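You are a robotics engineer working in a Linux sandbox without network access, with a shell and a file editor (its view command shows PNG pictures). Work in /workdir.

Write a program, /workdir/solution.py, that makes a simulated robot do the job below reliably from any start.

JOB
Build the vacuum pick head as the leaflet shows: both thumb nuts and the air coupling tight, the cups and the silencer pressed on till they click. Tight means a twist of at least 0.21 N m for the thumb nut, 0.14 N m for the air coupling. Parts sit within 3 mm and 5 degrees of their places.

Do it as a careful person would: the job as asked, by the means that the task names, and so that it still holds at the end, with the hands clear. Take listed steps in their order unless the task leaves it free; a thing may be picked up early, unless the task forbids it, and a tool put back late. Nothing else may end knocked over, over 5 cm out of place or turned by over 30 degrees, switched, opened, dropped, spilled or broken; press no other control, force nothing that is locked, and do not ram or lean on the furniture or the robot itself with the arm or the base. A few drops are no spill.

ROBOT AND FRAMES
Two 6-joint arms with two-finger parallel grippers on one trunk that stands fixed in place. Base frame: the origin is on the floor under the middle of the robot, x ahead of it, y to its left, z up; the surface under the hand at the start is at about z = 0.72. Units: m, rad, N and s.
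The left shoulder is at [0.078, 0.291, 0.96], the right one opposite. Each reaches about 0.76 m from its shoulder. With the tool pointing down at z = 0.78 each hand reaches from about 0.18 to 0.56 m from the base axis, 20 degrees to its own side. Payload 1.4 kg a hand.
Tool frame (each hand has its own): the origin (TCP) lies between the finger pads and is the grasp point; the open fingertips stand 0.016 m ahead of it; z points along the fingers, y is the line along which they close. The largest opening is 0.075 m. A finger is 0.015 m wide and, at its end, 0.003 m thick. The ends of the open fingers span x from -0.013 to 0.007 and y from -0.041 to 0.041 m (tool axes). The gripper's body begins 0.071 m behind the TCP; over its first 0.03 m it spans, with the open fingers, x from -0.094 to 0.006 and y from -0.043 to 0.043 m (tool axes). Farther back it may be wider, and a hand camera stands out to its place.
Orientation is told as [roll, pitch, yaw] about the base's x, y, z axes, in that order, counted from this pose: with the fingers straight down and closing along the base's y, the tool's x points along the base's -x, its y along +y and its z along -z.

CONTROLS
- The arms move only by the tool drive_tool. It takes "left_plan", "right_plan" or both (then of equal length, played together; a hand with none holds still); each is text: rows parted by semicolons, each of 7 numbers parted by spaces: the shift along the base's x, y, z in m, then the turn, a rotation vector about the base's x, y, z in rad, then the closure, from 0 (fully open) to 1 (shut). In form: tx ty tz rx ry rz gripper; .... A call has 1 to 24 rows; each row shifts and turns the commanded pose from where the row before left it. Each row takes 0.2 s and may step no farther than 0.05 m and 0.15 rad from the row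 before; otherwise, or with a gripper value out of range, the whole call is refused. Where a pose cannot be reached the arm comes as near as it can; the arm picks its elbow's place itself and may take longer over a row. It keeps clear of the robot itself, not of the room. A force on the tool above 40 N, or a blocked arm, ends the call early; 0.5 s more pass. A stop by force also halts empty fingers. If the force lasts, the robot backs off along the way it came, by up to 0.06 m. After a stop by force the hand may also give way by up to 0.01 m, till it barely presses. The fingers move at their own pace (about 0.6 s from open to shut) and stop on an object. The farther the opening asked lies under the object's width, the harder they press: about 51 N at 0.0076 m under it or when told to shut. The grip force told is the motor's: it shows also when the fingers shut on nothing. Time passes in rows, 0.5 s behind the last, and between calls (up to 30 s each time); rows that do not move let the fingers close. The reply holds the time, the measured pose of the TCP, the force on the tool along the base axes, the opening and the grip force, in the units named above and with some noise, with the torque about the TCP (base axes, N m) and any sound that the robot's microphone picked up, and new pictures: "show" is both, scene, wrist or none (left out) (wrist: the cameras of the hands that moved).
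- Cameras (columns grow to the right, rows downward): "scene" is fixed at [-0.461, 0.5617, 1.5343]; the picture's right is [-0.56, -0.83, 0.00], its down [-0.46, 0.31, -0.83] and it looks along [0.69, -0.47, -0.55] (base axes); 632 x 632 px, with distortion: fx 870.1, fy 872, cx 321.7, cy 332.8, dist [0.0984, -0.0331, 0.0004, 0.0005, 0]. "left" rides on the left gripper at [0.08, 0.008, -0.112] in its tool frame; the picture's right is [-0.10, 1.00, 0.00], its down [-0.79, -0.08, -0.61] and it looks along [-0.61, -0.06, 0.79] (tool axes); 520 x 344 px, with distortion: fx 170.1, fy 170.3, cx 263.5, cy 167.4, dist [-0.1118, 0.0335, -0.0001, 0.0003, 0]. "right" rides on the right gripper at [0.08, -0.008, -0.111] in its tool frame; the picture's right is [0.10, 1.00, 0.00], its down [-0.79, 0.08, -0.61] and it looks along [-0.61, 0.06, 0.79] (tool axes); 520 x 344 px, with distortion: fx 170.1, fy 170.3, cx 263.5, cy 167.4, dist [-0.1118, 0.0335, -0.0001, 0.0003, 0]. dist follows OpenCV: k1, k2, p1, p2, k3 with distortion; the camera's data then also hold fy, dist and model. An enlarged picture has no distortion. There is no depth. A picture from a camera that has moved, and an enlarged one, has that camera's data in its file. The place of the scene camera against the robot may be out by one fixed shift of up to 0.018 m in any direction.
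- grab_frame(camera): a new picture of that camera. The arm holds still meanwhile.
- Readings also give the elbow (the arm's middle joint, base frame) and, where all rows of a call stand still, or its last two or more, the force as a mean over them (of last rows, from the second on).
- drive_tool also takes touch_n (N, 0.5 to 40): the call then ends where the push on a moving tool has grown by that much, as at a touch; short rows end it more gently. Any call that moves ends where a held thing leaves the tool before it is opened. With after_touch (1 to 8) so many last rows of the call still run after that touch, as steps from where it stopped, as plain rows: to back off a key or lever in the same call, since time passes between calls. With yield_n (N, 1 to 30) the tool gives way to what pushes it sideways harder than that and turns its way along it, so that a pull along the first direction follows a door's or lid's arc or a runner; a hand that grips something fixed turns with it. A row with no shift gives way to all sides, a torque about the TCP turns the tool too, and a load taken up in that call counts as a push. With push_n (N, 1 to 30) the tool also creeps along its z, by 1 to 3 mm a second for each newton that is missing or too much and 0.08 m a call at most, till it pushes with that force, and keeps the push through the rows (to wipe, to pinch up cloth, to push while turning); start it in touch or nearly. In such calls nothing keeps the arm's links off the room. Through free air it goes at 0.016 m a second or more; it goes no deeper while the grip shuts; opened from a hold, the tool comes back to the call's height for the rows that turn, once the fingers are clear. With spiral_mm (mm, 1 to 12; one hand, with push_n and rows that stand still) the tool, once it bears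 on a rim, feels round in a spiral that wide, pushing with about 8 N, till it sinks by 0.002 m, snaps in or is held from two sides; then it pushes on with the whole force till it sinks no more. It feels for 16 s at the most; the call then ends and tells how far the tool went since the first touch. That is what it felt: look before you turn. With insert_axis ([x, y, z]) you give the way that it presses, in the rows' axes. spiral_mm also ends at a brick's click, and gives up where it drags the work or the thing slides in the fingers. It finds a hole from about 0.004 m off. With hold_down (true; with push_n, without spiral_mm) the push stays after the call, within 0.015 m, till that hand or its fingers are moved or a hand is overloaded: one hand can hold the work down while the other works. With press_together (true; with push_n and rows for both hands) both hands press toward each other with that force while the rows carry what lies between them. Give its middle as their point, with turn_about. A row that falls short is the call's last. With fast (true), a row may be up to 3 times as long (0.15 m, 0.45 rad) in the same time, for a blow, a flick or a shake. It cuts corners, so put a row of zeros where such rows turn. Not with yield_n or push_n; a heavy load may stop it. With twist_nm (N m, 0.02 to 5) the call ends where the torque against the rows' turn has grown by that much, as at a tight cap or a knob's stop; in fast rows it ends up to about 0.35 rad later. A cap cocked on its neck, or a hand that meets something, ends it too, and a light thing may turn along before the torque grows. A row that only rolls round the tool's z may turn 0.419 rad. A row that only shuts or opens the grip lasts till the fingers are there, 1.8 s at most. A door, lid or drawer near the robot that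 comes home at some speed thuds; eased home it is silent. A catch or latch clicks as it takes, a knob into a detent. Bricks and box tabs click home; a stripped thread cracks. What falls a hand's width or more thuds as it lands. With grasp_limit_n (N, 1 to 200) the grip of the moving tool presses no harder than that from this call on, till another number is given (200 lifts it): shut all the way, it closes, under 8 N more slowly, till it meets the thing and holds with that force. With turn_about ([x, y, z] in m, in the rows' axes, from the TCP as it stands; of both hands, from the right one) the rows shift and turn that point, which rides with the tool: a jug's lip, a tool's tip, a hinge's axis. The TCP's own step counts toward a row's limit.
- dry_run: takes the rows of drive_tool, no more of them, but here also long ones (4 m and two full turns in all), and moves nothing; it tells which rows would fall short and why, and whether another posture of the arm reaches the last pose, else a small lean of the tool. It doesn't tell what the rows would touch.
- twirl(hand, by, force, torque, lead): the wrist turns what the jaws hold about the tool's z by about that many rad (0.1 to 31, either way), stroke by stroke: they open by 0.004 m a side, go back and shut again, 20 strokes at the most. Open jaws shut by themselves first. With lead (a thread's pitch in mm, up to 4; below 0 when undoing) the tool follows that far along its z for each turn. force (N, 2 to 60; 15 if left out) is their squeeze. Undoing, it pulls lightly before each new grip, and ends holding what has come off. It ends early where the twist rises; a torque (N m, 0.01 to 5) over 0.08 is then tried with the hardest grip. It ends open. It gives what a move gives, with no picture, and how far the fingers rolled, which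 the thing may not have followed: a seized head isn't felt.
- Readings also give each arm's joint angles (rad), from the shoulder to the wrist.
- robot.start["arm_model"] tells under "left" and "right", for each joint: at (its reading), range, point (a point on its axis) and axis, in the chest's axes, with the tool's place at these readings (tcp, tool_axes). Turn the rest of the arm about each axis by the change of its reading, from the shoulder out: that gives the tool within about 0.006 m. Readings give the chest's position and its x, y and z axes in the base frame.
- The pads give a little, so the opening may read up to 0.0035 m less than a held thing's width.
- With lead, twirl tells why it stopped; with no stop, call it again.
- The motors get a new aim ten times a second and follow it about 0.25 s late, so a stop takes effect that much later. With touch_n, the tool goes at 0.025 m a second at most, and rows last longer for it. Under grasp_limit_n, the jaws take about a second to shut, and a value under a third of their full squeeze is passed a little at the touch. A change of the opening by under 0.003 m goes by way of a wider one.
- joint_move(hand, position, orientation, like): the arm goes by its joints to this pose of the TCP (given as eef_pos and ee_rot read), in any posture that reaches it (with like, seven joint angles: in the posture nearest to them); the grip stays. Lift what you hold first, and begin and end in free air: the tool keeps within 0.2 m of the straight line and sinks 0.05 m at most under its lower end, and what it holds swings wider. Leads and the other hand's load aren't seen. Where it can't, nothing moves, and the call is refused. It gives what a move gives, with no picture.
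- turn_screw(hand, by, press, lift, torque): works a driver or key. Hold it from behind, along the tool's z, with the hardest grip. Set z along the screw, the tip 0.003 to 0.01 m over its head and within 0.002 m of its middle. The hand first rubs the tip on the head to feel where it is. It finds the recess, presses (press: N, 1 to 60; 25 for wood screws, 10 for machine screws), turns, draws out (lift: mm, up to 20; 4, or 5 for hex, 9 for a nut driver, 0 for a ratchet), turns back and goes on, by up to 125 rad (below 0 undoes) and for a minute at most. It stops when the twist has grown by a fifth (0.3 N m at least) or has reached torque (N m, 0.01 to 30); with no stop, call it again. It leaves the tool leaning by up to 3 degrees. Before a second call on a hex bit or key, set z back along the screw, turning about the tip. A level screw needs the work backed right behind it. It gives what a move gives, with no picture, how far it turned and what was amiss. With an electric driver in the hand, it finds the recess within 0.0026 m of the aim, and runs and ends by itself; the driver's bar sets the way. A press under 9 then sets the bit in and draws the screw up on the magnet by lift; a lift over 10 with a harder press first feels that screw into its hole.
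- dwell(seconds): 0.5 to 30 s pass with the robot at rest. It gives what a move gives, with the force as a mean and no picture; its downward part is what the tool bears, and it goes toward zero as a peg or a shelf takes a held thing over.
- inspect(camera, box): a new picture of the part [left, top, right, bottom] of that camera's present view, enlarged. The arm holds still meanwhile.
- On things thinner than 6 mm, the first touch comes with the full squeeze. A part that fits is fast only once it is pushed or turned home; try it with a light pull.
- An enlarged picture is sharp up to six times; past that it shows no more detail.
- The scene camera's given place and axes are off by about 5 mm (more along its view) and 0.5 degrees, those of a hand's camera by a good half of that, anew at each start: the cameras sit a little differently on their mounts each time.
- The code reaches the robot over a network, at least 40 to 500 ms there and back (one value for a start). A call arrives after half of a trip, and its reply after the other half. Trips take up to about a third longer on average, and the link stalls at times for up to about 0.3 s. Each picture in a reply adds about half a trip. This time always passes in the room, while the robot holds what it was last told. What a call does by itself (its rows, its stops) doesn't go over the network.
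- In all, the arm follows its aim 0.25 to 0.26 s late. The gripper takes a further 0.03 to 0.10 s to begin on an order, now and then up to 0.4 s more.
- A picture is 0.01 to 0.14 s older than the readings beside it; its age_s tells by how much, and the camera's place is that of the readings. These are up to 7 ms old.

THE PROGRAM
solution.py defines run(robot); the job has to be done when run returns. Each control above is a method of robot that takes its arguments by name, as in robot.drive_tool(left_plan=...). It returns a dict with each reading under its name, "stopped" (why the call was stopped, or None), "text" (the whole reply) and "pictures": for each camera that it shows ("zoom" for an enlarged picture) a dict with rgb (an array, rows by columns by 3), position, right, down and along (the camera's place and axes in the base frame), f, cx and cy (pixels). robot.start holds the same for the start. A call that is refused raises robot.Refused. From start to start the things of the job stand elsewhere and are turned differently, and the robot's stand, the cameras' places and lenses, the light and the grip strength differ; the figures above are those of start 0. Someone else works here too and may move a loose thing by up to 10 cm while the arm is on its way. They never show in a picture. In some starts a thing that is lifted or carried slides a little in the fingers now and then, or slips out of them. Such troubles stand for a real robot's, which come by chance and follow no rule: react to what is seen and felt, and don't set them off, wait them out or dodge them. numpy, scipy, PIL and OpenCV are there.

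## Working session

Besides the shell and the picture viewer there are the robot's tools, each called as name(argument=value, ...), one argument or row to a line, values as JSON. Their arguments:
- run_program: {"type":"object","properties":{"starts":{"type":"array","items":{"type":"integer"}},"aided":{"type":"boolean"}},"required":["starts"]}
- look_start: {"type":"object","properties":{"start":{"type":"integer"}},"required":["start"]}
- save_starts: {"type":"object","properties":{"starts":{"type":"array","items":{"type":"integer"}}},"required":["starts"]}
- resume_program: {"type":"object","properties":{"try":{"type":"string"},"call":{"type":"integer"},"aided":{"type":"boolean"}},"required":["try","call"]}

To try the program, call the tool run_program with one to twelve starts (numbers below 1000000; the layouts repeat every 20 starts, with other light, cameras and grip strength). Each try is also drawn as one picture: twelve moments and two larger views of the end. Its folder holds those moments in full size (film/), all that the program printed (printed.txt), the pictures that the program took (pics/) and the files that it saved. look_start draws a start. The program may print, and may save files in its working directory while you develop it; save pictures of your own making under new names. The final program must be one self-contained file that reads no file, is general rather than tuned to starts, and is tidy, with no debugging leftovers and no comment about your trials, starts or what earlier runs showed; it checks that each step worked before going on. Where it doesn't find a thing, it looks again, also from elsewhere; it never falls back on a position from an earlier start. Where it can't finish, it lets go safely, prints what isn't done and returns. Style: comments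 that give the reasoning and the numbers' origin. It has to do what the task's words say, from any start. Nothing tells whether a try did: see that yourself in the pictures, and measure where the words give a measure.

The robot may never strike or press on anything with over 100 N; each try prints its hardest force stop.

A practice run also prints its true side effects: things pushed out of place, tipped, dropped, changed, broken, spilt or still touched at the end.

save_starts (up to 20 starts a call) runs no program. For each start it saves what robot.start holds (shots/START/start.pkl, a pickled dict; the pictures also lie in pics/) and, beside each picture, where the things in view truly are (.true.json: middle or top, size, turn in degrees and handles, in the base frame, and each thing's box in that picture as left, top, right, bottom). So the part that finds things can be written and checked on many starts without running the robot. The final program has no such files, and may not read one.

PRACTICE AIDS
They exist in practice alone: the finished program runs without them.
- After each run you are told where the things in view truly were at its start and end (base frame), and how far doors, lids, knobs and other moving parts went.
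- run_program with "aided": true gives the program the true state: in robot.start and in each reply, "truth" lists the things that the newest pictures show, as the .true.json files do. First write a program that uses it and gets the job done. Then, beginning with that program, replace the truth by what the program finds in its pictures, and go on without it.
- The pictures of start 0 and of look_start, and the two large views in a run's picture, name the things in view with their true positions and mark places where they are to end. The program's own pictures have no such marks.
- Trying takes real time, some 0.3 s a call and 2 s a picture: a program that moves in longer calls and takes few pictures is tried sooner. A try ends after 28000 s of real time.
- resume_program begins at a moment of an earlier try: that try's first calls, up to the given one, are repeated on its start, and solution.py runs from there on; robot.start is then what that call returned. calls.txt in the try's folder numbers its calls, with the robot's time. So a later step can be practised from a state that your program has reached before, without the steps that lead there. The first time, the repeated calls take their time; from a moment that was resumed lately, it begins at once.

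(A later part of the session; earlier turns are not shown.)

```bash
cd /workdir && cat src/p42_survey.py src/p45_bench.py; cat dev/dbg.py
```

```text
# ---------------------------------------------------------------- finding things in views from many sides

DARK, BARE = LIGHT, 5  # with the channels' names, these number the colours that a pixel can have
CELL = 2 * MM
PLAN = np.stack(np.meshgrid(np.arange(0.16, 0.8, CELL), np.arange(-0.5, 0.5, CELL), [0.0], indexing="ij"), axis=-1)[:, :, 0]
TRAY_TOP = TABLE + 12 * MM
TRAY_SIZE = np.array([100, 50]) * MM  # half sizes


def ramp(value, zero, one):
    return np.clip((value - zero) / (one - zero), 0, 1)


def colours_of(shot):
    """How much each pixel has of each colour. The limits lie midway between the table's and the parts'."""
    hue = shot.channels / np.maximum(shot.channels[LIGHT], 0.15)
    beige = ramp(np.maximum(np.abs(hue[METAL]), np.abs(hue[BRASS])), 0.1, 0.05)
    light = shot.channels[LIGHT]
    if beige.mean() > 0.1:  # the camera sets its exposure anew for each picture
        light = light / np.median(light[beige > 0])
    brass, red, blue = ramp(hue[BRASS], 0.2, 0.45), ramp(hue[RED], 0.4, 0.8), ramp(hue[METAL], 0.5, 0.95)
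    metal = ramp(hue[METAL], 0.04, 0.11) * (1 - blue) * ramp(light, 0.5, 0.7)
    dark = ramp(light, 0.6, 0.45) * (1 - brass) * (1 - red) * (1 - blue)
    return np.float32([dark, metal, brass, red, blue, beige * ramp(light, 0.45, 0.6)])


class Survey:
    """Pictures of the bench from many sides. A thing is where its colours agree in all of them."""

    def __init__(self, shots):
        self.shots = shots
        self.colours = [colours_of(shot) for shot in shots]

    def sample(self, index, colour, points):
        """That colour at points of the room in one picture, and whether they are in view there."""
        shot = self.shots[index]
        pixels = shot.pixels(carry(inv(shot.camera), points)).astype(np.float32)
        seen = cv2.remap(1 - shot.mask, pixels, None, cv2.INTER_NEAREST)
        return cv2.remap(self.colours[index][colour], pixels, None, cv2.INTER_LINEAR) * seen, seen

    def from_above(self, colour, height):
        """For each cell of the plan, the share of the views in which it has that colour at that height."""
        points = PLAN + np.multiply.outer(height, UP)
        values, seen = np.sum([self.sample(i, colour, points) for i in range(len(self.shots))], axis=0)
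        return values / np.maximum(seen, 2)

    def plates(self, colour, height, half_size, count):
        """The frames of so many level rectangles of that colour, with their scores (up to 1)."""
        image = self.from_above(colour, height).astype(np.float32)
        half = int(norm(half_size) / CELL) + 6
        x, y = np.mgrid[-half:half + 1, -half:half + 1] * CELL
        scores, yaws = [], np.arange(0, 180, 2) * DEG
        for yaw in yaws:
            along, across = x * math.cos(yaw) + y * math.sin(yaw), y * math.cos(yaw) - x * math.sin(yaw)
            outside = np.maximum(np.abs(along) - half_size[0], np.abs(across) - half_size[1])
            inner, outer = (outside < 0) & (outside > -12 * MM), (outside > 0) & (outside < 10 * MM)
            scores.append(cv2.filter2D(image, -1, np.float32(inner / inner.sum() - outer / outer.sum())))
        best, scores = np.argmax(scores, axis=0), np.max(scores, axis=0)
        found = []
        for _ in range(count):
            cell = np.unravel_index(scores.argmax(), scores.shape)
            found.append((scores[cell], flat_pose(*PLAN[cell][:2], height, yaws[best[cell]])))
            scores[norm(PLAN - PLAN[cell], axis=2) < 1.5 * half_size[0]] = 0
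        return found

    def hide(self, points):
        """Marks the hull of these points as explained in all pictures."""
        for shot in self.shots:
            shot.cover(shot.mask, carry(inv(shot.camera), points), 2)

    def agreement(self, shape, feet, axis):
        """For each guess at a part's foot: its colours within its outline, less those round it."""
        main = shape.paint[0][2]
        heights = [z for z, _, colour in shape.paint if colour == main]
        inside = [(z, r, angle, colour) for z, r, colour in shape.paint for angle in (-0.8, 0, 0.8)]
        around = [(z, np.interp(z * MM, shape.heights, shape.radii) / MM + 4, angle, main)
                  for z in set(heights) for angle in (-1.57, 1.57)]
        around += [(z, r, angle, main) for angle in (-0.4, 0, 0.4) for z, r in (
            (shape.length / MM + 3, -shape.radii[-2:].max() / MM - 3), (min(heights) - 7, shape.radius / MM + 3))]
        z, r, angle, colours = np.array(inside + around).T
        weights = np.r_[np.full(len(inside), 1 / len(inside)), np.full(len(around), -1 / len(around))]
        spots = np.c_[z, r * np.cos(angle), r * np.sin(angle)] * MM
        total, views = np.zeros(len(feet)), np.zeros(len(feet))
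        for i, shot in enumerate(self.shots):
            pixels = shot.pixels(carry(inv(shot.camera), feet + axis * shape.waist))
            shown = np.flatnonzero(((pixels > 0) & (pixels < shot.mask.shape[::-1])).all(axis=1))
            if not len(shown):
                continue
            side = unit(np.cross(axis, shot.camera[:3, 3] - feet[shown]))
            points = feet[shown, None] + spots[:, :1] * axis + spots[:, 1:] @ np.stack([np.cross(side, axis), side], axis=1)
            score, seen = 0, 0
            for colour in set(colours):
                these = colours == colour
                values, in_view = self.sample(i, int(colour), points[:, these])
                score += values @ weights[these]
                seen += in_view @ np.maximum(weights[these], 0)
            total[shown] += np.where(seen > 0.6, score / np.maximum(seen, 0.6), 0)
            views[shown] += seen > 0.6
        return total / np.maximum(views + 0.3, min(2.5, len(self.shots)))

    def guesses(self, shape, floor, table):
        """The best feet and axes for a part, standing or lying, wherever its main colour shows."""
        middle, main = shape.paint[0][0] * MM, shape.paint[0][2]
        found = []
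        for height, axes in ((middle, [UP]), (shape.radius, [toward(yaw * DEG) for yaw in range(0, 360, 15)])):
            image = self.from_above(main, floor + height)
            blob = cv2.blur(image, (5, 5)) - cv2.blur(image, (21, 21))
            cells = (blob > 0.12) & (cv2.dilate(image, np.ones((5, 5))) > 0.55) & table
            if not cells.any():
                continue
            spots = (PLAN[cells] + UP * (floor[cells, None] + height))[:30000]
            scores = np.array([self.agreement(shape, spots - axis * middle, axis) for axis in axes])
            best, scores = scores.argmax(axis=0), scores.max(axis=0)
            while scores.max() > 0.3:
                i = scores.argmax()
                found.append((shape, spots[i] - axes[best[i]] * middle, axes[best[i]]))
                scores[norm(spots - spots[i], axis=1) < 12 * MM] = 0
        return found

    def parts(self, wanted, floor, table):
        """The frames of the wanted parts (shape: count). Each find explains its pixels before the next."""
        wanted = dict(wanted)
        guesses = [guess for shape in wanted if wanted[shape] for guess in self.guesses(shape, floor, table)]
        found = []
        while guesses:
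            scores = [self.agreement(shape, foot[None], axis)[0] for shape, foot, axis in guesses]
            if max(scores) < 0.35:
                break
            shape, foot, axis = guesses.pop(int(np.argmax(scores)))
            found.append(Thing(shape, axis_pose(foot, axis)))
            found[-1].score = max(scores)  #DBG
            self.hide(carry(found[-1].frame, shape.hull))
            wanted[shape] -= 1
            guesses = [guess for guess in guesses if wanted[guess[0]]]
        return found
# ---------------------------------------------------------------- what stands where

PAD = np.array([-1, 0, 7]) * MM  # the spot between the fingers, near their tips, that takes a part's axis
TIPS = np.array([(-5.3, 0, 15.3), (6, 0, 15.5)]) * MM
MANIFOLD_BOXES = np.array([(0, 142, 20), (-46, 54, 26)]) * MM  # the bar and the block: middle's y, half sizes


def block(frame, length, width, rounding, top):
    """An obstacle that rises from the table: a rectangle with rounded rim, by its half sizes."""
    return frame[0, 3], frame[1, 3], heading(frame[:3, 0]), length, width, rounding, top


def blocks_of(shape, frame):
    if shape is KEEPER:
        return [block(frame, *KEEPER.half_size, 0, frame[2, 3] + KEEPER.length)]
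    if frame[2, 2] > 0.9:
        return [block(frame, 0, 0, radius, frame[2, 3] + height) for height, radius in zip(shape.heights, shape.radii)
                if radius > shape.radii[shape.heights > height].max(initial=0)]
    middle = carry(frame, UP * shape.length / 2)
    return [block(flat_pose(*middle, heading(frame[:3, 2])), max(shape.length / 2 - shape.radius / 2, 0), 0,
                  shape.radius, carry(frame, shape.hull)[:, 2].max())]


def beside(points, blocks):
    """For each obstacle and point, how far the point lies outside it as seen from above; and the tops."""
    x, y, yaw, length, width, rounding, top = np.array(blocks).T[..., None]
    dx, dy = points[:, 0] - x, points[:, 1] - y
    along = np.abs(dx * np.cos(yaw) + dy * np.sin(yaw)) - length
    across = np.abs(dy * np.cos(yaw) - dx * np.sin(yaw)) - width
    outside = np.hypot(np.maximum(along, 0), np.maximum(across, 0)) + np.minimum(np.maximum(along, across), 0)
    return outside - rounding, top


def on_plan(image, points):
    """The values of a map of the plan under these points."""
    cells = ((points - PLAN[0, 0])[..., :2] / CELL).round().astype(int)
    return image[tuple(np.moveaxis(np.clip(cells, 0, np.array(image.shape) - 1), -1, 0))]


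def grip_pose(thing, yaw, lean, floor=TABLE):
    """The tool's pose for taking a part, with the fingertips as low as the part or its floor allow."""
    axes = tool_axes(yaw, lean)
    dip = -((TIPS - PAD) @ axes[2]).min()
    if thing.shape is KEEPER:
        # The farther the arm has to lean, the nearer to its own end it takes the plate.
        spot = thing.frame[:3, 3] + UP * (KEEPER.grip_from + dip) - toward(yaw) * 2 * MM * lean / DEG
    elif thing.stands:
        spot = carry(thing.frame, UP * (thing.shape.grip_from + dip))
    else:
        spot = thing.waist
        spot[2] = max(spot[2], floor + 1.5 * MM + dip)
    return pose(spot - axes @ PAD, axes)


class Bench:
    """The things of the job, as far as they have been seen."""

    def __init__(self, belief):
        self.belief = belief
        self.loose = []
        self.fitted = [Thing(STUD, pose((x * MM, 0, 0))) for x in STUDS]
        self.trays, self.keeper_rest = [], []  # their obstacles
        self.walls = np.full(PLAN.shape[:2], TABLE)  # the height of all that does not belong to the job
        self.inland = np.zeros(PLAN.shape[:2])  # the distance from the rim of the usable table

    def placed(self, thing):
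        """A fitted part as it stands in the room."""
        return Thing(thing.shape, self.belief.manifold @ thing.frame)

    def surroundings(self, without=None):
        """The obstacles apart from the manifold and what is fitted to it."""
        return self.trays + self.keeper_rest + [
            one for thing in self.loose if thing is not without for one in blocks_of(thing.shape, thing.frame)]

    def blocks(self, without=None):
        manifold = self.belief.manifold
        body = [block(manifold @ pose((0, y, 0)), *size, 0, manifold[2, 3]) for y, *size in MANIFOLD_BOXES]
        return self.surroundings(without) + body + [
            one for thing in self.fitted if thing is not without for one in blocks_of(thing.shape, manifold @ thing.frame)]

    def floor(self, points):
        """The height of the flat thing under each point."""
        outside, top = beside(points.reshape(-1, 3), [one for one in self.blocks() if not one[5]])
        return np.where(outside < 0, top, TABLE).max(axis=0).reshape(points.shape[:-1])

    def clearance(self, points, blocks):
        """The least distance of the points from the obstacles and the table."""
        outside, top = beside(points, blocks)
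        return min(np.maximum(outside, points[:, 2] - top).min(), (points[:, 2] - on_plan(self.walls, points)).min())

    def take_stock(self, survey, wanted):
        """Finds the trays, the usable table and the wanted loose parts in a survey."""
        self.loose, self.trays = [], []
        for _, tray in survey.plates(DARK, TRAY_TOP, TRAY_SIZE, 2):
            # The left tray has sockets, the right one short pegs, at a pitch of 50 mm.
            radius, height = (10 * MM, 12 * MM) if tray[1, 3] > 0 else (3 * MM, 5 * MM)
            self.trays += [block(tray, *TRAY_SIZE, 0, TRAY_TOP)] + [
                block(tray @ pose((x * MM, y * MM, 0)), 0, 0, radius, TRAY_TOP + height)
                for x in (-75, -25, 25, 75) for y in (-25, 25)]
        if wanted[KEEPER]:
            finds = [survey.plates(RED, TABLE + top * MM, KEEPER.half_size, 1)[0] for top in (8, 24)]
            score, top = max(finds, key=lambda find: find[0])
            SAY("keeper", [round(float(f[0]), 2) for f in finds])  #DBG
            if score > 0.5:
                self.loose.append(Thing(KEEPER, shifted(top, -UP * KEEPER.length)))
                if not self.keeper_rest:  # a spine with two crossbars
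                    self.keeper_rest = [block(top, 95 * MM, 8 * MM, 0, TABLE + 16 * MM)] + [
                        block(top @ pose((x * MM, 0, 0)), 8 * MM, 26 * MM, 0, TABLE + 24 * MM) for x in (-95, 95)]

        floor = self.floor(PLAN)
        table = np.uint8((survey.from_above(BARE, TABLE) > 0.5) | (floor > TABLE))
        table = cv2.morphologyEx(table, cv2.MORPH_CLOSE, np.ones((25, 25)))  # over the small parts
        self.inland = cv2.distanceTransform(table, cv2.DIST_L2, 3) * CELL
        # What stands behind the table's front edge is taken to rise as steeply as the leaflet.
        foreign = np.uint8((table == 0) & (np.cumsum(table, axis=0) > 0))
        self.walls = TABLE + math.tan(65 * DEG) * cv2.distanceTransform(foreign, cv2.DIST_L2, 3) * CELL

        manifold = self.belief.manifold
        for thing in self.fitted:
            survey.hide(carry(manifold @ thing.frame, thing.shape.hull))
        turned = {shape: count for shape, count in wanted.items() if shape is not KEEPER}
        self.loose += survey.parts(turned, floor, table > 0)

    def stance(self, hand, pose_at, opening, without=None, yaws=None):
        """The best yaw for the tool, as (cost, yaw); the cost is infinite if there is none.

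        pose_at(yaw) gives the tool's pose. Cheap is what leaves room round the hand, keeps the joints
        off their stops, also 45 mm higher up, and turns the wrist little.
        """
        blocks, points = self.blocks(without), hand_points(opening)
        bearing = hand.bearing(pose_at(0)[:3, 3])
        yaws = bearing + np.arange(-100, 101, 10) * DEG if yaws is None else yaws
        best = math.inf, None
        for yaw in sorted(yaws, key=lambda yaw: abs(wrap(yaw - bearing))):
            cost = 0.3 * abs(wrap(yaw - bearing))
            if cost > best[0]:
                break
            target = pose_at(yaw)
            room = self.clearance(carry(target, points), blocks)
            cost += 2 * max(0, 1 - room / (5 * MM)) ** 2
            if room < -1 * MM or cost > best[0]:
                continue
            slack = hand.slack_at(shifted(target, 45 * MM * UP))
            if slack > 0.03:
                slack = min(slack, hand.slack_at(target))
                cost += 4 * max(0, 0.15 - slack)
                if slack > 0.03 and cost < best[0]:
                    best = cost, yaw
        return best

    def free_spots(self, near):
        """Places on the bare table where a part may be set down, the nearest first."""
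        spots = PLAN[::20, ::20].reshape(-1, 3) + UP * TABLE
        spots = spots[(on_plan(self.inland, spots) > 0.06) & (beside(spots, self.blocks())[0].min(axis=0) > 0.04)]
        return spots[np.argsort(norm(spots - near, axis=1))]

    def assembly_edges(self, shot, frame, mask, without=None):
        """The edges of the manifold and the fitted parts that show if it lies at this frame."""
        eye = inv(frame)[:3, 3]
        covers = []
        for thing in self.fitted:
            covers.append(np.zeros_like(mask))
            points = carry(thing.frame, thing.shape.hull)
            points[:, 2] = np.maximum(points[:, 2], 0)
            shot.cover(covers[-1], carry(frame, points))
        standing = sum(cover for cover, thing in zip(covers, self.fitted) if thing.shape is not KEEPER)
        rows = [unmasked(shot, frame, MANIFOLD_EDGES, mask + sum(covers))]
        for cover, thing in zip(covers, self.fitted):
            if thing is without or thing.shape is STUD:
                continue
            edges = moved_edges(thing.frame, thing.shape.edges(carry(inv(thing.frame), eye)))
            if thing.shape is KEEPER:
                rows.append(unmasked(shot, frame, edges, mask + standing)[::2])
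            else:
                rows.append(unmasked(shot, frame, edges[edges[:, 2] > self.deck(thing)], mask + standing - cover))
        return np.vstack(rows)

    def deck(self, thing):
        """The height on the manifold below which a fitted part is hidden."""
        covered = thing.frame[1, 3] > -20 * MM and any(other.shape is KEEPER for other in self.fitted)
        return 13 * MM if covered and thing.shape is not KEEPER else 1 * MM
import pickle as _pk, os as _os, time as _time
np.set_printoptions(suppress=True, precision=2, linewidth=200)
_LOG = []; _N = [0]; _SHOTS = []; _TRUTH = [None]
def LOG(arm, name, arguments, reply):
    r = {k: v for k, v in reply.items() if k != 'pictures'}
    if reply.get('truth'): _TRUTH[0] = reply['truth']
    _LOG.append(dict(side=arm.side, name=name, args=arguments, reply=r, q=arm.joints.copy(), cmd=arm.command.copy(), mean=arm.belief.mean.copy()))
    t = [l for l in reply['text'].split('\n') if not l.startswith(('clock', 'left_', 'right_', 'chest', 'truth', 'left joints', 'right joints'))]
    if name != 'inspect' and (reply['stopped'] or t): print('   [%d] %s stopped=%s %s' % (len(_LOG), arm.side, reply['stopped'], ' | '.join(t)[:300]))
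def SAY(*a): print('[%d]' % len(_LOG), *[round(float(x), 2) if isinstance(x, (float, np.floating)) else x for x in a])
def SHOW(tag, shot, fits=(), *a):
    im = cv2.resize(shot.rgb, None, fx=2, fy=2, interpolation=cv2.INTER_CUBIC)
    c = cv2.findContours(shot.mask, cv2.RETR_LIST, cv2.CHAIN_APPROX_NONE)[0]
    cv2.drawContours(im, [x * 2 for x in c], -1, (255, 255, 0), 1)
    for f in fits:
        if hasattr(f, 'pixels'):
            for q, g in zip(f.pixels, f.good): cv2.circle(im, tuple(int(round(x)) for x in (q + .5) * 2 - .5), 1, (0, 255, 0) if g else (255, 0, 255), -1)
    name = 'v%04d_%s' % (len(_LOG), tag); cv2.putText(im, name, (5, 22), 0, .8, (255, 255, 255), 2)
    cv2.imwrite(name + '.jpg', im[..., ::-1], [cv2.IMWRITE_JPEG_QUALITY, 88])
    SAY(tag, ' '.join('%d/%.2f' % (f.hits, f.share) for f in fits), *a)
def KEEP(tag, **k): _SHOTS.append(dict(tag=tag, n=len(_LOG), **k))
def SAVE():
    _pk.dump(_LOG, open('log.pkl', 'wb'))
    if _SHOTS: _pk.dump(_SHOTS, open('kept.pkl', 'wb'))
class _P(_pk.Pickler):
    def persistent_id(self, o):
        if type(o).__name__ == 'Robot': return 'robot'
        if isinstance(o, (type, Turned, Keeper)):
            for k, v in globals().items():
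                if v is o and k[0] != '_': return k
def CHECK(tag, state):
    with open('check_%s.pkl' % tag, 'wb') as f: _P(f).dump((len(_LOG), state))
    SAY('checkpoint', tag)
def RESTORE(robot, blob):
    import io, base64, zlib
    u = _pk.Unpickler(io.BytesIO(zlib.decompress(base64.b64decode(blob)))); u.persistent_load = lambda k: robot if k == 'robot' else globals()[k]
    n, state = u.load(); _LOG.extend([None] * n); return state
```

```bash
cd /workdir && cat dev/common.py; for f in e18 e19 e20 e21; do echo "# ---- $f"; cat dev/$f.py; done; cat dev/load.py dev/sv.py dev/svt.py dev/truth.py
```

```text
VERBOSE=[0]
def truth(robot_or_list, name):
    L = robot_or_list if isinstance(robot_or_list, list) else robot_or_list.start['truth']
    return [t for t in L if name in t['name']]
def T_(name, near=None, r=.05):
    return [t['centre'] + [t['yaw'], t['tilt']] for t in _TRUTH[0] or [] if name in t['name'] and (near is None or norm(np.array(t['centre'][:2]) - near[:2]) < r)]
def bearing(hand, p): return heading(np.asarray(p)[:2] - hand.linkage.foot[:2])
def view_pose(p, yaw, lean, height=0.10, back=0.02):
    R = tool_axes(yaw, lean); return pose(p - R @ (back, 0, height), R)
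def park(hand): hand.move(easy(hand, shifted(hand.pose, UP * max(0.001, .88 - hand.pose[2, 3]))), pose((0.22, 0.40 * hand.sign, 0.95), tool_axes(0, 0)))
def see_manifold(W, hand, span=0., zoom=4):
    M = hand.belief.manifold
    shot = hand.look(carry(M, np.array([(-142,20,0),(142,20,0),(-54,-72,0),(54,-72,0)])*MM), 0.01 + span, zoom)
    start = None
    if span:
        sc, start = search_plane(shot, inv(hand.camera) @ M, MANIFOLD_EDGES, span, np.arange(-9, 10, 3) * DEG, 0.0015)
    E = W.assembly_edges(shot, inv(hand.camera) @ M if start is None else start, shot.mask)[0]
    fit = hand.track_manifold(shot, lambda f: E, (8, 5, 3, 2, 2), start)
    if fit.share < .9 or VERBOSE[0]: SHOW('man', shot, [fit], fit.evidence[2] * 1e3)
    if fit.share > .5: hand.belief.update(*fit.evidence)
    return fit
def setup(robot):
    B = Belief(); L, R = Hand(robot, 'left', B), Hand(robot, 'right', B); W = Bench(B)
    for h in (L, R): park(h)
    for k, h in enumerate((R, L)):
        h.calibrate_eye([pose((0.27, 0.30 * h.sign, 0.97), tool_axes(-0.2 * h.sign, 0)), pose((0.33, 0.22 * h.sign, 0.98), tool_axes(-0.5 * h.sign, .1)),pose((0.39, 0.12 * h.sign, 0.99), tool_axes(-0.2 * h.sign, 20 * DEG))])
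        h.grip(FULL_OPENING)
        if k == 0:
            P = flat_pose(.5, 0, TABLE + MANIFOLD_HEIGHT, 0)
            shot = h.look(carry(P, [(-.16,-.25,0),(-.16,.25,0),(.18,-.25,0),(.18,.25,0)]))
            sc, F = search_plane(shot, inv(h.camera) @ P, MANIFOLD_EDGES, 0.17, np.arange(0, 360, 5) * DEG, 0.0025)
            B.place_manifold(h.camera @ F, 50, 10); SAY('search', sc, B.mean[30:])
        see_manifold(W, h, .04); see_manifold(W, h)
        for dx, yaw, lean, ht in ((-.07, 0, 15, .12), (-.07, 50, 10, .10), (0, -45, 25, .10), (.05, 10, 35, .10)):
            M = B.manifold; p = M[:3, 3] + M[:3, 0] * np.sign(M[1, 0]) * -h.sign * dx
            for extra in (0, 10, 20, 30):
                T = view_pose(p, bearing(h, p) + yaw * DEG * h.sign, (lean + extra) * DEG, ht); q = h.joints_for(T)
                if q is not None and h.linkage.slack(q) > .05: break
            else: continue
            h.move(T); h.rest(); see_manifold(W, h, .015)
        park(h)
    m = truth(robot, 'manifold')[0]; Mt = flat_pose(*m['centre'][:2], .754, m['yaw'] * DEG) @ pose((0, .026, 0))
    W.off = B.manifold @ inv(Mt); SAY('manifold', B.mean[30:] * (1e3, 1e3, 1 / DEG), Mt[:3, 3] * 1e3, m['yaw'])
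    for nm, sh, z in (('stem', STEM, .732), ('cup', CUP, .732), ('nut', NUT, .732), ('keeper', KEEPER, .736)):
        W.loose += [Thing(sh, W.off @ flat_pose(*t['centre'][:2], z, t['yaw'] * DEG)) for t in truth(robot, nm)]
    return W, L, R
def part_model(shot, shape, mask=None):
    return lambda f: unmasked(shot, f, shape.edges(inv(f)[:3, 3]), shot.mask if mask is None else mask)
U6 = np.r_[[1e3] * 3, [1 / DEG] * 3]
def see_part(hand, shape, frame, cov, reaches=(12, 8, 5, 3, 2, 2), tag='part', zoom=6):
    shot = hand.look(carry(frame, shape.hull), 0.008, zoom)
    g = inv(hand.camera) @ frame
    fit = Fit(shot, g, cov, part_model(shot, shape), reaches)
    SHOW(tag + '_' + shape.name, shot, [fit], step_between(g, fit.frame) * U6)
    KEEP(tag, shape=shape.name, rgb=shot.rgb, f=shot.focal, c=shot.centre, mask=shot.mask, tint=hand.tint, frame=fit.frame, guess=g, camera=hand.camera)
    return hand.camera @ fit.frame, fit
def easy(hand, T):
    across = np.cross(unit((T[:3, 3] - hand.linkage.foot) * (1, 1, 0)), UP)
    for a in np.arange(0, 40, 3) * DEG:
        P = pose(T[:3, 3], turn(across * a) @ T[:3, :3]); q = hand.joints_for(P)
        if q is not None and hand.linkage.slack(q) > .03: return P
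    return T
def travel(hand, *targets, **k):
    a, b = hand.pose, targets[0]; z = max(.86, b[2, 3])
    hand.move(*([easy(hand, shifted(a, UP * (z - a[2, 3])))] if a[2, 3] < z - .01 else []), *([easy(hand, shifted(b, UP * (z - b[2, 3])))] if b[2, 3] < z - .005 else []), *targets, **k)
def restore(robot):
    W, L, R = RESTORE(robot, _BLOB)[:3]
    L.linkage.mirror, R.linkage.mirror = 1, -1
    for t in W.loose:
        if isinstance(t.shape, Keeper): t.shape = KEEPER
    W.loose += [Thing(COUPLING, W.off @ pose((.4705, .2735, .7355))), Thing(SILENCER, W.off @ pose((.4595, .2245, .7325)))]
    return W, L, R
def fetch(W, hand, shape, seat, entry, k=0):
    t = sorted([t for t in W.loose if t.shape is shape], key=lambda t: t.frame[0, 3])[k]
    c, lean, y0, y1 = plan(W, hand, t, seat)
    pick(W, hand, t, y0, lean)
    travel(hand, holding_pose(hand.held.frame, carry(W.belief.manifold, entry) + UP * .018, y1, lean))
    return y1, lean
def pick(W, hand, thing, yaw, lean):
    shape = thing.shape; F = thing.frame; foot = F[:3, 3]; lift = shape.length - shape.grip_from + .014
    G = grip_pose(shape, foot, yaw, lean)
    travel(hand, shifted(G, UP * lift), opening=2 * shape.grip_radius + .014); hand.rest()
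    if shape is KEEPER:
        F, fit = see_part(hand, shape, F, spread((4, 4, .8), (.3, .3, 2)), (16, 12, 8, 5, 3, 2, 2)); yaw = yaw + wrap(2 * (heading(F[:3, 0]) - yaw)) / 2
    else: F, fit = see_part(hand, shape, F, spread((4, 4, .6), (.4, .4, .1)), (24, 16, 12, 8, 5, 3, 2, 2), zoom=5)
    G = grip_pose(shape, F[:3, 3], yaw, lean)
    hand.correct(shifted(G, UP * (lift - .009))); hand.correct(shifted(G, UP * .006), stride=.012); hand.correct(G, stride=.004); e = gap(hand.pose, G) * 1e3
    r = hand.grip(0); SAY('gripped', e[:3], hand.opening * 1e3, gap(hand.pose, G)[:3] * 1e3)
    H = inv(hand.pose) @ F; H[1, 3] = 0
    hand.correct(shifted(hand.pose, UP * .025), stride=.008)
    hand.move(shifted(hand.pose, UP * .045)); hand.rest()
    F, fit = see_part(hand, shape, hand.pose @ H, spread((.7, .7, .4), 1.5), tag='held')
    W.loose.remove(thing); hand.held = Thing(shape, inv(hand.pose) @ F)
def see_both(W, hand, tag='both', margin=.05):
    shape, H = hand.held.shape, hand.held.frame; F = hand.pose @ H; M = hand.belief.manifold
    shot = hand.look(F[:3, 3], margin if shape is not KEEPER else .13, 4)
    mask = shot.mask.copy(); shot.cover(mask, carry(inv(hand.camera) @ F, shape.hull), 4)
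    E, _ = W.assembly_edges(shot, inv(hand.camera) @ M, mask)
    fit = hand.track_manifold(shot, lambda f: E, (8, 5, 3, 2, 2))
    if fit.share > .5: hand.belief.update(*fit.evidence)
    g = inv(hand.eye) @ H
    f2 = Fit(shot, g, spread((.5,.5,.2), .7), part_model(shot, shape), (6, 4, 3, 2, 2))
    SHOW(tag, shot, [fit, f2], fit.evidence[2][:3] * 1e3, (step_between(g, f2.frame) * U6)[:5])
    hand.held.frame = hand.eye @ f2.frame
def where(hand, target): return (carry(inv(hand.belief.manifold), (hand.pose @ hand.held.frame)[:3, 3]) - target) * 1e3
def plan(W, hand, thing, seat):
    best = (math.inf,); sh = thing.shape; foot = carry(W.belief.manifold, seat)
    for lean in np.arange(0, 41, 8) * DEG:
        if lean * 2 > best[0]: break
        ys = lambda F: [heading(F[:3, 0]), heading(-F[:3, 0])] if sh is KEEPER else None
        a = W.stance(hand, lambda y, l: grip_pose(sh, thing.frame[:3, 3], y, l), lean, 2 * sh.grip_radius + .014, thing, ys(thing.frame))
        b = W.stance(hand, lambda y, l: grip_pose(sh, foot, y, l), lean, 2 * sh.grip_radius + .005, None, ys(W.belief.manifold))
        best = min(best, (a[0] + b[0] + 2 * lean, lean, a[1], b[1]), key=lambda t: t[0])
    SAY('plan', hand.side, sh.name, best[0], np.array(best[1:], float) / DEG)
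    return best
def press(hand, force, stride=.008, **k):
    q = hand.joints + hand.effort(-UP * force, (hand.pose @ hand.held.frame)[:3, 3])
    return hand.drive(hand.between(hand.command, q, stride), **k)
def enter(W, hand, entry, yaw, lean, sunk=3.2, force=3, n=12):
    at = lambda z: holding_pose(hand.held.frame, carry(W.belief.manifold, entry) + UP * z, yaw, lean)
    hand.rest(); see_both(W, hand)
    hand.correct(at(.010)); hand.correct(at(.005), stride=.005); hand.correct(at(.002), stride=.004); out = [where(hand, entry)]
    lead = hand.lead.copy(); u = np.zeros(3)
    for i in range(n):
        base = hand.joints_for(at(-.004), hand.joints, hand.play) + lead + hand.effort(-UP * min(i, 2) / 2 * (force - 1), (hand.pose @ hand.held.frame)[:3, 3])
        q = hand.linkage.inverse(shifted(hand.linkage.forward(base)[0], u), base)
        hand.drive(hand.between(hand.command, q, .003))
        w = where(hand, entry); out.append(w)
        if w[2] < -sunk: break
        e = W.belief.manifold[:3, :3] @ (w * (1, 1, 0)) * MM
        u -= unit(e) * max(1.2 * norm(e), .8 * MM)
    SAY('enter', len(out) - 1, ' '.join('(%.1f %.1f %.1f)' % tuple(w) for w in out), hand.force[2])
    hand.lead = lead
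    return at
def release(W, hand, seat):
    sh = hand.held.shape; hand.relax(); hand.grip(2 * sh.grip_radius + .006)
    T = Thing(sh, pose(seat)); W.fitted.append(T); hand.held = None
    hand.move(shifted(hand.pose, UP * (sh.length - sh.grip_from + .015)), stride=.012)
    return T
def wiggle(hand, target, lead, force, radii, per=8, **k):
    q0 = hand.joints_for(target, hand.joints, hand.play)
    base = q0 + lead + hand.effort(-UP * force, (hand.pose @ hand.held.frame)[:3, 3])
    F = hand.linkage.forward(base)[0]; path = []
    for i, r in enumerate(radii):
        a = 2 * math.pi * i / per
        q = hand.linkage.inverse(shifted(F, r * MM * np.array([math.cos(a), math.sin(a), 0])), base)
        path.append(base if q is None else q)
    return hand.drive(path, **k)
def put_keeper(W, L):
    B = W.belief; t = [t for t in W.loose if t.shape is KEEPER][0]; seat = np.array([0, 0, 4]) * MM
    c, lean, y0, y1 = plan(W, L, t, seat)
    pick(W, L, t, y0, lean)
    flip = 0 if math.cos(y1 - y0) * ((L.pose @ L.held.frame)[:3, 0] @ B.manifold[:3, 0]) > 0 else math.pi
    at = lambda z: B.manifold @ flat_pose(0, 0, z, flip) @ inv(L.held.frame)
    err = lambda: step_between(B.manifold @ flat_pose(0, 0, .004, flip), L.pose @ L.held.frame) * U6
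    travel(L, at(.055)); L.rest(); see_both(W, L)
    L.correct(at(.046)); SAY(err()); L.correct(at(.040), stride=.004); SAY(err())
    for z in (.036, .030, .026, .020, .012, .004, -.002):
        lead = L.lead.copy(); L.correct(at(z), stride=.003); SAY(z, err(), L.force)
        if z < .03: L.lead = lead
    press(L, 5, still=1); SAY(err(), L.force)
    L.relax(); L.grip(.04); W.fitted.append(Thing(KEEPER, pose(seat))); L.held = None
    L.move(shifted(L.pose, UP * .05), stride=.012); L.rest(); see_manifold(W, L); SAY(T_('keeper'))
def strokes(W, hand, shape, seat, z, yaw, lean, half, n, pitch, name, grip=8):
    B = W.belief; mid = yaw; turned = 0; lead = hand.lead.copy(); hits = 0
    def arc(a, b, z):
        foot = carry(B.manifold, seat * (1, 1, 0) + UP * z); out = []; q = hand.joints
        for y in np.linspace(a, b, int(abs(a - b) / .12) + 2):
            q = hand.joints_for(grip_pose(shape, foot, y, lean), q); out.append(q + lead)
        return out
    for i in range(n):
        hand.drive(arc(yaw, mid - half, z), opening=0, grasp_limit_n=grip); now = heading(hand.pose[:3, 1]) - math.pi / 2
        turned += wrap(yaw - now) % (2 * math.pi); z = max(seat[2], z - pitch * (yaw - (mid - half)) / 2 / math.pi)
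        l6 = -(hand.command - hand.joints)[5] * 1e3 * hand.linkage.mirror
        SAY('stroke', i, turned, z * 1e3, where(hand, seat), hand.force[2], hand.moment[2], l6, T_(name, carry(B.manifold, seat), .015))
        hits += l6 > 14
        if hand.stopped or hits > 1: return now
        hand.drive([], opening=2 * shape.grip_radius + .007, still=1)
        hand.drive(arc(now, mid + half, z)); yaw = mid + half
        e = gap(hand.pose, grip_pose(shape, carry(B.manifold, seat * (1, 1, 0) + UP * z), yaw, lean))[:3] * 1e3
        lead += .5 * (hand.command - hand.joints - lead) * (1, 1, 1, 1, 1, 0)
        hand.drive([], opening=0, still=1); SAY('   regrip', e, hand.opening * 1e3)
def tighten(hand, shape, name, n=8):
    hand.drive([], opening=0, still=2, grasp_limit_n=200)
    for i in range(n):
        q = hand.command.copy(); q[5] -= hand.linkage.mirror * .012
        hand.drive([q], still=2); SAY('tighten', (hand.command - hand.joints) * 1e3, hand.joints[5] * 1e3, hand.moment, T_(name, hand.pose[:3, 3], .02), T_('manifold'))
def rows(hand, path, closures, **k):
    frames = [hand.linkage.forward(q)[0] for q in [hand.command] + path]
    plan = ';'.join(' '.join('%.6f' % v for v in (*gap(a, b), c)) for a, b, c in zip(frames, frames[1:], closures))
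    r = hand.call('drive_tool', **{hand.side + '_plan': plan}, **k); hand.read(r); hand.command = hand.joints.copy() if hand.stopped else path[-1]; hand.closure = closures[-1]
def fstrokes(W, hand, shape, seat, z, yaw, lean, half, n, pitch, name, grip=8, step=.3):
    B = W.belief; mid = yaw; turned = 0; lead = hand.lead.copy(); hits = 0
    def arc(a, b, z):
        foot = carry(B.manifold, seat * (1, 1, 0) + UP * z); out = []; q = hand.joints
        for y in np.linspace(a, b, int(abs(a - b) / step) + 2)[1:]:
            q = hand.joints_for(grip_pose(shape, foot, y, lean), q); out.append(q + lead)
        return out
    op = 1 - (2 * shape.grip_radius + .012) / FULL_OPENING
    for i in range(n):
        if i:
            P = [hand.command] + arc(mid - half, mid + half, z); P += P[-1:] * 2
            rows(hand, P, [op] * (len(P) - 1) + [1], fast=True, grasp_limit_n=grip); yaw = mid + half
            SAY('   regrip', gap(hand.pose, grip_pose(shape, carry(B.manifold, seat * (1, 1, 0) + UP * z), yaw, lean))[:3] * 1e3, hand.opening * 1e3, T_(name, carry(B.manifold, seat), .015))
        P = arc(yaw, mid - half, z); P += P[-1:] * 2
        rows(hand, P, [1] * len(P), fast=True, grasp_limit_n=grip); now = heading(hand.pose[:3, 1]) - math.pi / 2
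        turned += wrap(yaw - now) % (2 * math.pi); z = max(seat[2], z - pitch * (yaw - (mid - half)) / 2 / math.pi)
        l6 = -(hand.command - hand.joints)[5] * 1e3 * hand.linkage.mirror
        SAY('stroke', i, turned, z * 1e3, where(hand, seat), hand.force[2], hand.moment, l6, T_(name, carry(B.manifold, seat), .015), T_('manifold')[0][3:4])
        hits += hand.moment[2] > .13
        if hand.stopped or hits > 1: return now
# ---- e18
def run(robot):
    try:
        W, L, R = restore(robot); B = W.belief
        seat = np.array([*AIR_IN, -8]) * MM; entry = seat * (1, 1, 0)
        t = [t for t in W.loose if t.shape is COUPLING][0]; c, lean, y0, y1 = plan(W, L, t, seat); lean = 14 * DEG; y1 = bearing(L, carry(B.manifold, seat))
        pick(W, L, t, y0, lean); travel(L, holding_pose(L.held.frame, carry(B.manifold, entry) + UP * .018, y1, lean))
        at = enter(W, L, entry, y1, lean, sunk=2.5, n=8); SAY(T_('coupling'))
        L.lead *= .5
        now = fstrokes(W, L, COUPLING, seat, -.003, y1, lean, 1.2, 16, .00125, 'coupling')
        L.drive([], opening=0, still=2, grasp_limit_n=30)
        for i in range(14):
            F = L.linkage.forward(L.command)[0]; c = carry(L.linkage.forward(L.joints)[0], PAD); up = L.linkage.forward(L.joints)[0][:3, :3] @ L.pose[2, :3]
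            S = pose(c) @ pose(axes=turn(-up * .02)) @ pose(-c)
            L.drive([L.linkage.inverse(S @ F, L.command)], still=2); SAY('tighten', (L.command - L.joints) * 1e3, L.joints[5] * 1e3, L.moment, T_('coupling'), T_('manifold'))
    finally: SAVE()
# ---- e19
STATIONS = [(0.17, 0.40, -20), (0.17, 0.16, 10), (0.24, 0.07, -20), (0.36, 0.12, 20), (0.36, 0.42, -30)]
def run(robot):
    try:
        W, L, R = setup(robot)
        for h in (L, R):
            for x, y, yaw in STATIONS:
                A = tool_axes(yaw * DEG * h.sign, 17 * DEG)
                T = pose(np.array((x, y * h.sign, 1.03)) - A @ h.eye[:3, 3], A)
                h.move(T, opening=FULL_OPENING); h.rest()
                for box in ([54, 14, 264, 153], [262, 14, 472, 153]):
                    s = Shot(h.call('inspect', camera=h.side, box=box)['pictures']['zoom'], h.tint)
                    for side in (-1, 1):
                        for corners in (np.vstack([FINGER[:7], FINGER_ROOT[[0, 2]]]), np.vstack([FINGER[6:], FINGER_ROOT])):
                            s.cover(s.mask, carry(inv(h.eye), finger_points(corners, h.opening, side) * MM))
                    KEEP('tile', rgb=s.rgb, f=s.focal, c=s.centre, mask=s.mask, tint=h.tint, camera=h.camera, side=h.side, manifold=W.belief.manifold, off=W.off)
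            park(h)
    finally: SAVE()
# ---- e20
def aimed(h, p, swing, tilt, dist=.36):
    yaw = bearing(h, p) + swing
    for extra in np.arange(0, 25, 4) * DEG:
        t = tilt + extra; A = tool_axes(yaw, t - 15 * DEG)
        eye = p + dist * (UP * math.cos(t) - math.sin(t) * np.array([math.cos(yaw), math.sin(yaw), 0]))
        T = pose(eye - A @ h.eye[:3, 3], A); q = h.joints_for(T)
        if q is not None and h.linkage.slack(q) > .03: return T
def run(robot):
    try:
        W, L, R = setup(robot)
        for h, spots in ((L, [(.37, .27), (.58, .27), (.37, 0)]), (R, [(.37, -.27), (.58, -.27), (.53, 0)])):
            for x, y in spots:
                for sw, tilt in ((-40, 30), (0, 20), (40, 30)):
                    T = aimed(h, np.array((x, y, .735)), sw * DEG * h.sign, tilt * DEG)
                    if T is None: SAY('no', x, y, sw); continue
                    h.move(T, opening=FULL_OPENING); h.rest()
                    s = Shot(h.call('inspect', camera=h.side, box=[153, 10, 373, 156])['pictures']['zoom'], h.tint)
                    for side in (-1, 1):
                        for corners in (np.vstack([FINGER[:7], FINGER_ROOT[[0, 2]]]), np.vstack([FINGER[6:], FINGER_ROOT])):
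                            s.cover(s.mask, carry(inv(h.eye), finger_points(corners, h.opening, side) * MM))
                    KEEP('tile', rgb=s.rgb, f=s.focal, c=s.centre, mask=s.mask, tint=h.tint, camera=h.camera, side=h.side, manifold=W.belief.manifold, off=W.off)
            park(h)
        if abs(W.belief.mean[30] - .446) < .015 and abs(W.belief.mean[32] + 92 * DEG) < .05:
            for A in (turn((-.56 * -.58, -.83 * -.58, 0)) @ tool_axes(56 * DEG, 0), tool_axes(-34 * DEG, 20 * DEG)):
                R.move(pose((.36, -.12, .95), A), opening=.03); R.rest()
                pic = robot.start['pictures']['scene']; c = carry(inv(camera_pose(pic)), carry(R.pose, (0, 0, -.08))); u = c[:2] / c[2] * pic['f'] + (pic['cx'], pic['cy'])
                z = R.call('inspect', camera='scene', box=[int(v) for v in (*(u - 120), *(u + 120))])['pictures']['zoom']
                KEEP('hand', pic=z, tool=R.pose, eye=R.eye)
    finally: SAVE()
# ---- e21
def run(robot):
    try:
        B = Belief(); L, R = Hand(robot, 'left', B), Hand(robot, 'right', B)
        L.move(pose((.2, .52, .95), tool_axes(1., 0)))
        for A in [turn(np.array((.56, .83, 0)) * a) @ tool_axes(56 * DEG, 0) for a in (-.55, .55, 0)] + [tool_axes(-34 * DEG, 30 * DEG)]:
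            for p in ((.36, -.2, .93), (.28, -.2, .93), (.42, -.25, .93)):
                T = pose(p, A); q = R.joints_for(T)
                if q is not None and R.linkage.slack(q) > 0: break
            else: SAY('no'); continue
            R.move(T, opening=.03); R.rest()
            pic = robot.start['pictures']['scene']; c = carry(inv(camera_pose(pic)), carry(R.pose, (0, 0, -.09))); u = c[:2] / c[2] * pic['f'] + (pic['cx'], pic['cy'])
            z = R.call('inspect', camera='scene', box=[int(v) for v in np.clip((*(u - 120), *(u + 120)), 0, 632)])['pictures']['zoom']
            KEEP('hand', pic=z, tool=R.pose, eye=R.eye)
    finally: SAVE()
import glob,pickle
for _f in sorted(glob.glob('/workdir/src/p*.py')):
    exec(compile(open(_f).read(),_f,'exec'))
    if 'p10' in _f: exec(open('/workdir/dev/dbg.py').read())
def kshot(k):
    s=Shot(dict(rgb=k['rgb'],f=k['f'],cx=k['c'][0],cy=k['c'][1]),k['tint'])
    if 'mask' in k: s.mask=k['mask']
    return s
exec(open('/workdir/dev/load.py').read())
import json
def tiles(run):
    K=[k for k in pickle.load(open(f'/workdir/runs/{run}/kept.pkl','rb')) if k['tag']=='tile']
    out=[]
    for k in K:
        s=kshot(k); s.camera=k['camera']; s.tint=k['tint']; out.append(s)
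    return out,K[0]['manifold'],K[0]['off']
def truths(run):
    s=int(run.split('start')[1])%20; T={}
    for f in glob.glob(f'/workdir/shots/{s}/pics/*.true.json'):
        d=json.load(open(f))
        for t in (d if isinstance(d,list) else d['things']): T[(t['name'],*t['centre'])]=t
    return list(T.values())
exec(open('/workdir/dev/sv.py').read())
import sys,time
def floor_of(trays):
    floor=np.full(PLAN.shape[:2],TABLE)
    for sc,F in trays: floor[(np.abs(carry(inv(F),PLAN)[...,:2])<TRAY_SIZE).all(-1)]=TRAY_TOP
    return floor
for run in sorted(glob.glob('/workdir/runs/'+sys.argv[1])):
    run=run.split('/')[-1]; S,M,off=tiles(run); T=truths(run); t0=time.time()
    if len(sys.argv)>2: S=[s for i,s in enumerate(S) if i%3!=1]
    V=Survey(S); trays=V.plates(DARK,TRAY_TOP,TRAY_SIZE,3); kp=V.plates(RED,.744,np.array([.141,.015]),2)
    kt=[t for t in T if 'keeper' in t['name']][0]
    V.hide(carry(M,np.array([(x,y,z) for x in (-142,142) for y in (-20,20) for z in (-34,0)])*MM)); V.hide(carry(M,np.array([(x,y,z) for x in (-54,54) for y in (-72,0) for z in (-34,0)])*MM))
    for x in STUDS: V.hide(carry(M@pose((x*MM,0,0)),STUD.hull))
    t1=time.time(); P=V.parts({STEM:7,CUP:7,NUT:3,COUPLING:2,SILENCER:2},floor_of(trays[:2]))
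    print(run,'trays',[round(float(s),2) for s,_ in trays],'keeper',[round(float(s),2) for s,_ in kp],((kp[0][1][:3,3]-carry(off,kt['centre']))[:2]*1e3).round(),round(wrap(2*(heading(kp[0][1][:3,0])-kt['yaw']*DEG))/2/DEG,1),'t %.1f %.1f'%(t1-t0,time.time()-t1))
    for sh in (STEM,CUP,NUT,COUPLING,SILENCER):
        o=[]
        for p in P:
            if p.shape is sh:
                c=carry(p.frame,UP*sh.length/2); d=[norm((carry(off,t['centre'])-c)[:2])*1e3 for t in T if sh.name in t['name']]
                o.append('%.2f%s/%s'%(p.score,'L' if p.frame[2,2]<.5 else '','%.0f'%min(d) if d else '(%.3f %.3f)'%tuple(c[:2])))
        print('   ',sh.name,*o,end=' |')
    print()
import json, numpy as np
def layout(i):
    T={}
    for c in ['scene','left','right']:
        for t in json.load(open(f'/workdir/shots/{i%20}/pics/000_{c}.true.json'))['things']:
            T[(t['name'],tuple(t['centre']))]=t
    out={}
    for (n,_),t in T.items(): out.setdefault(n,[]).append(t)
    return out
```

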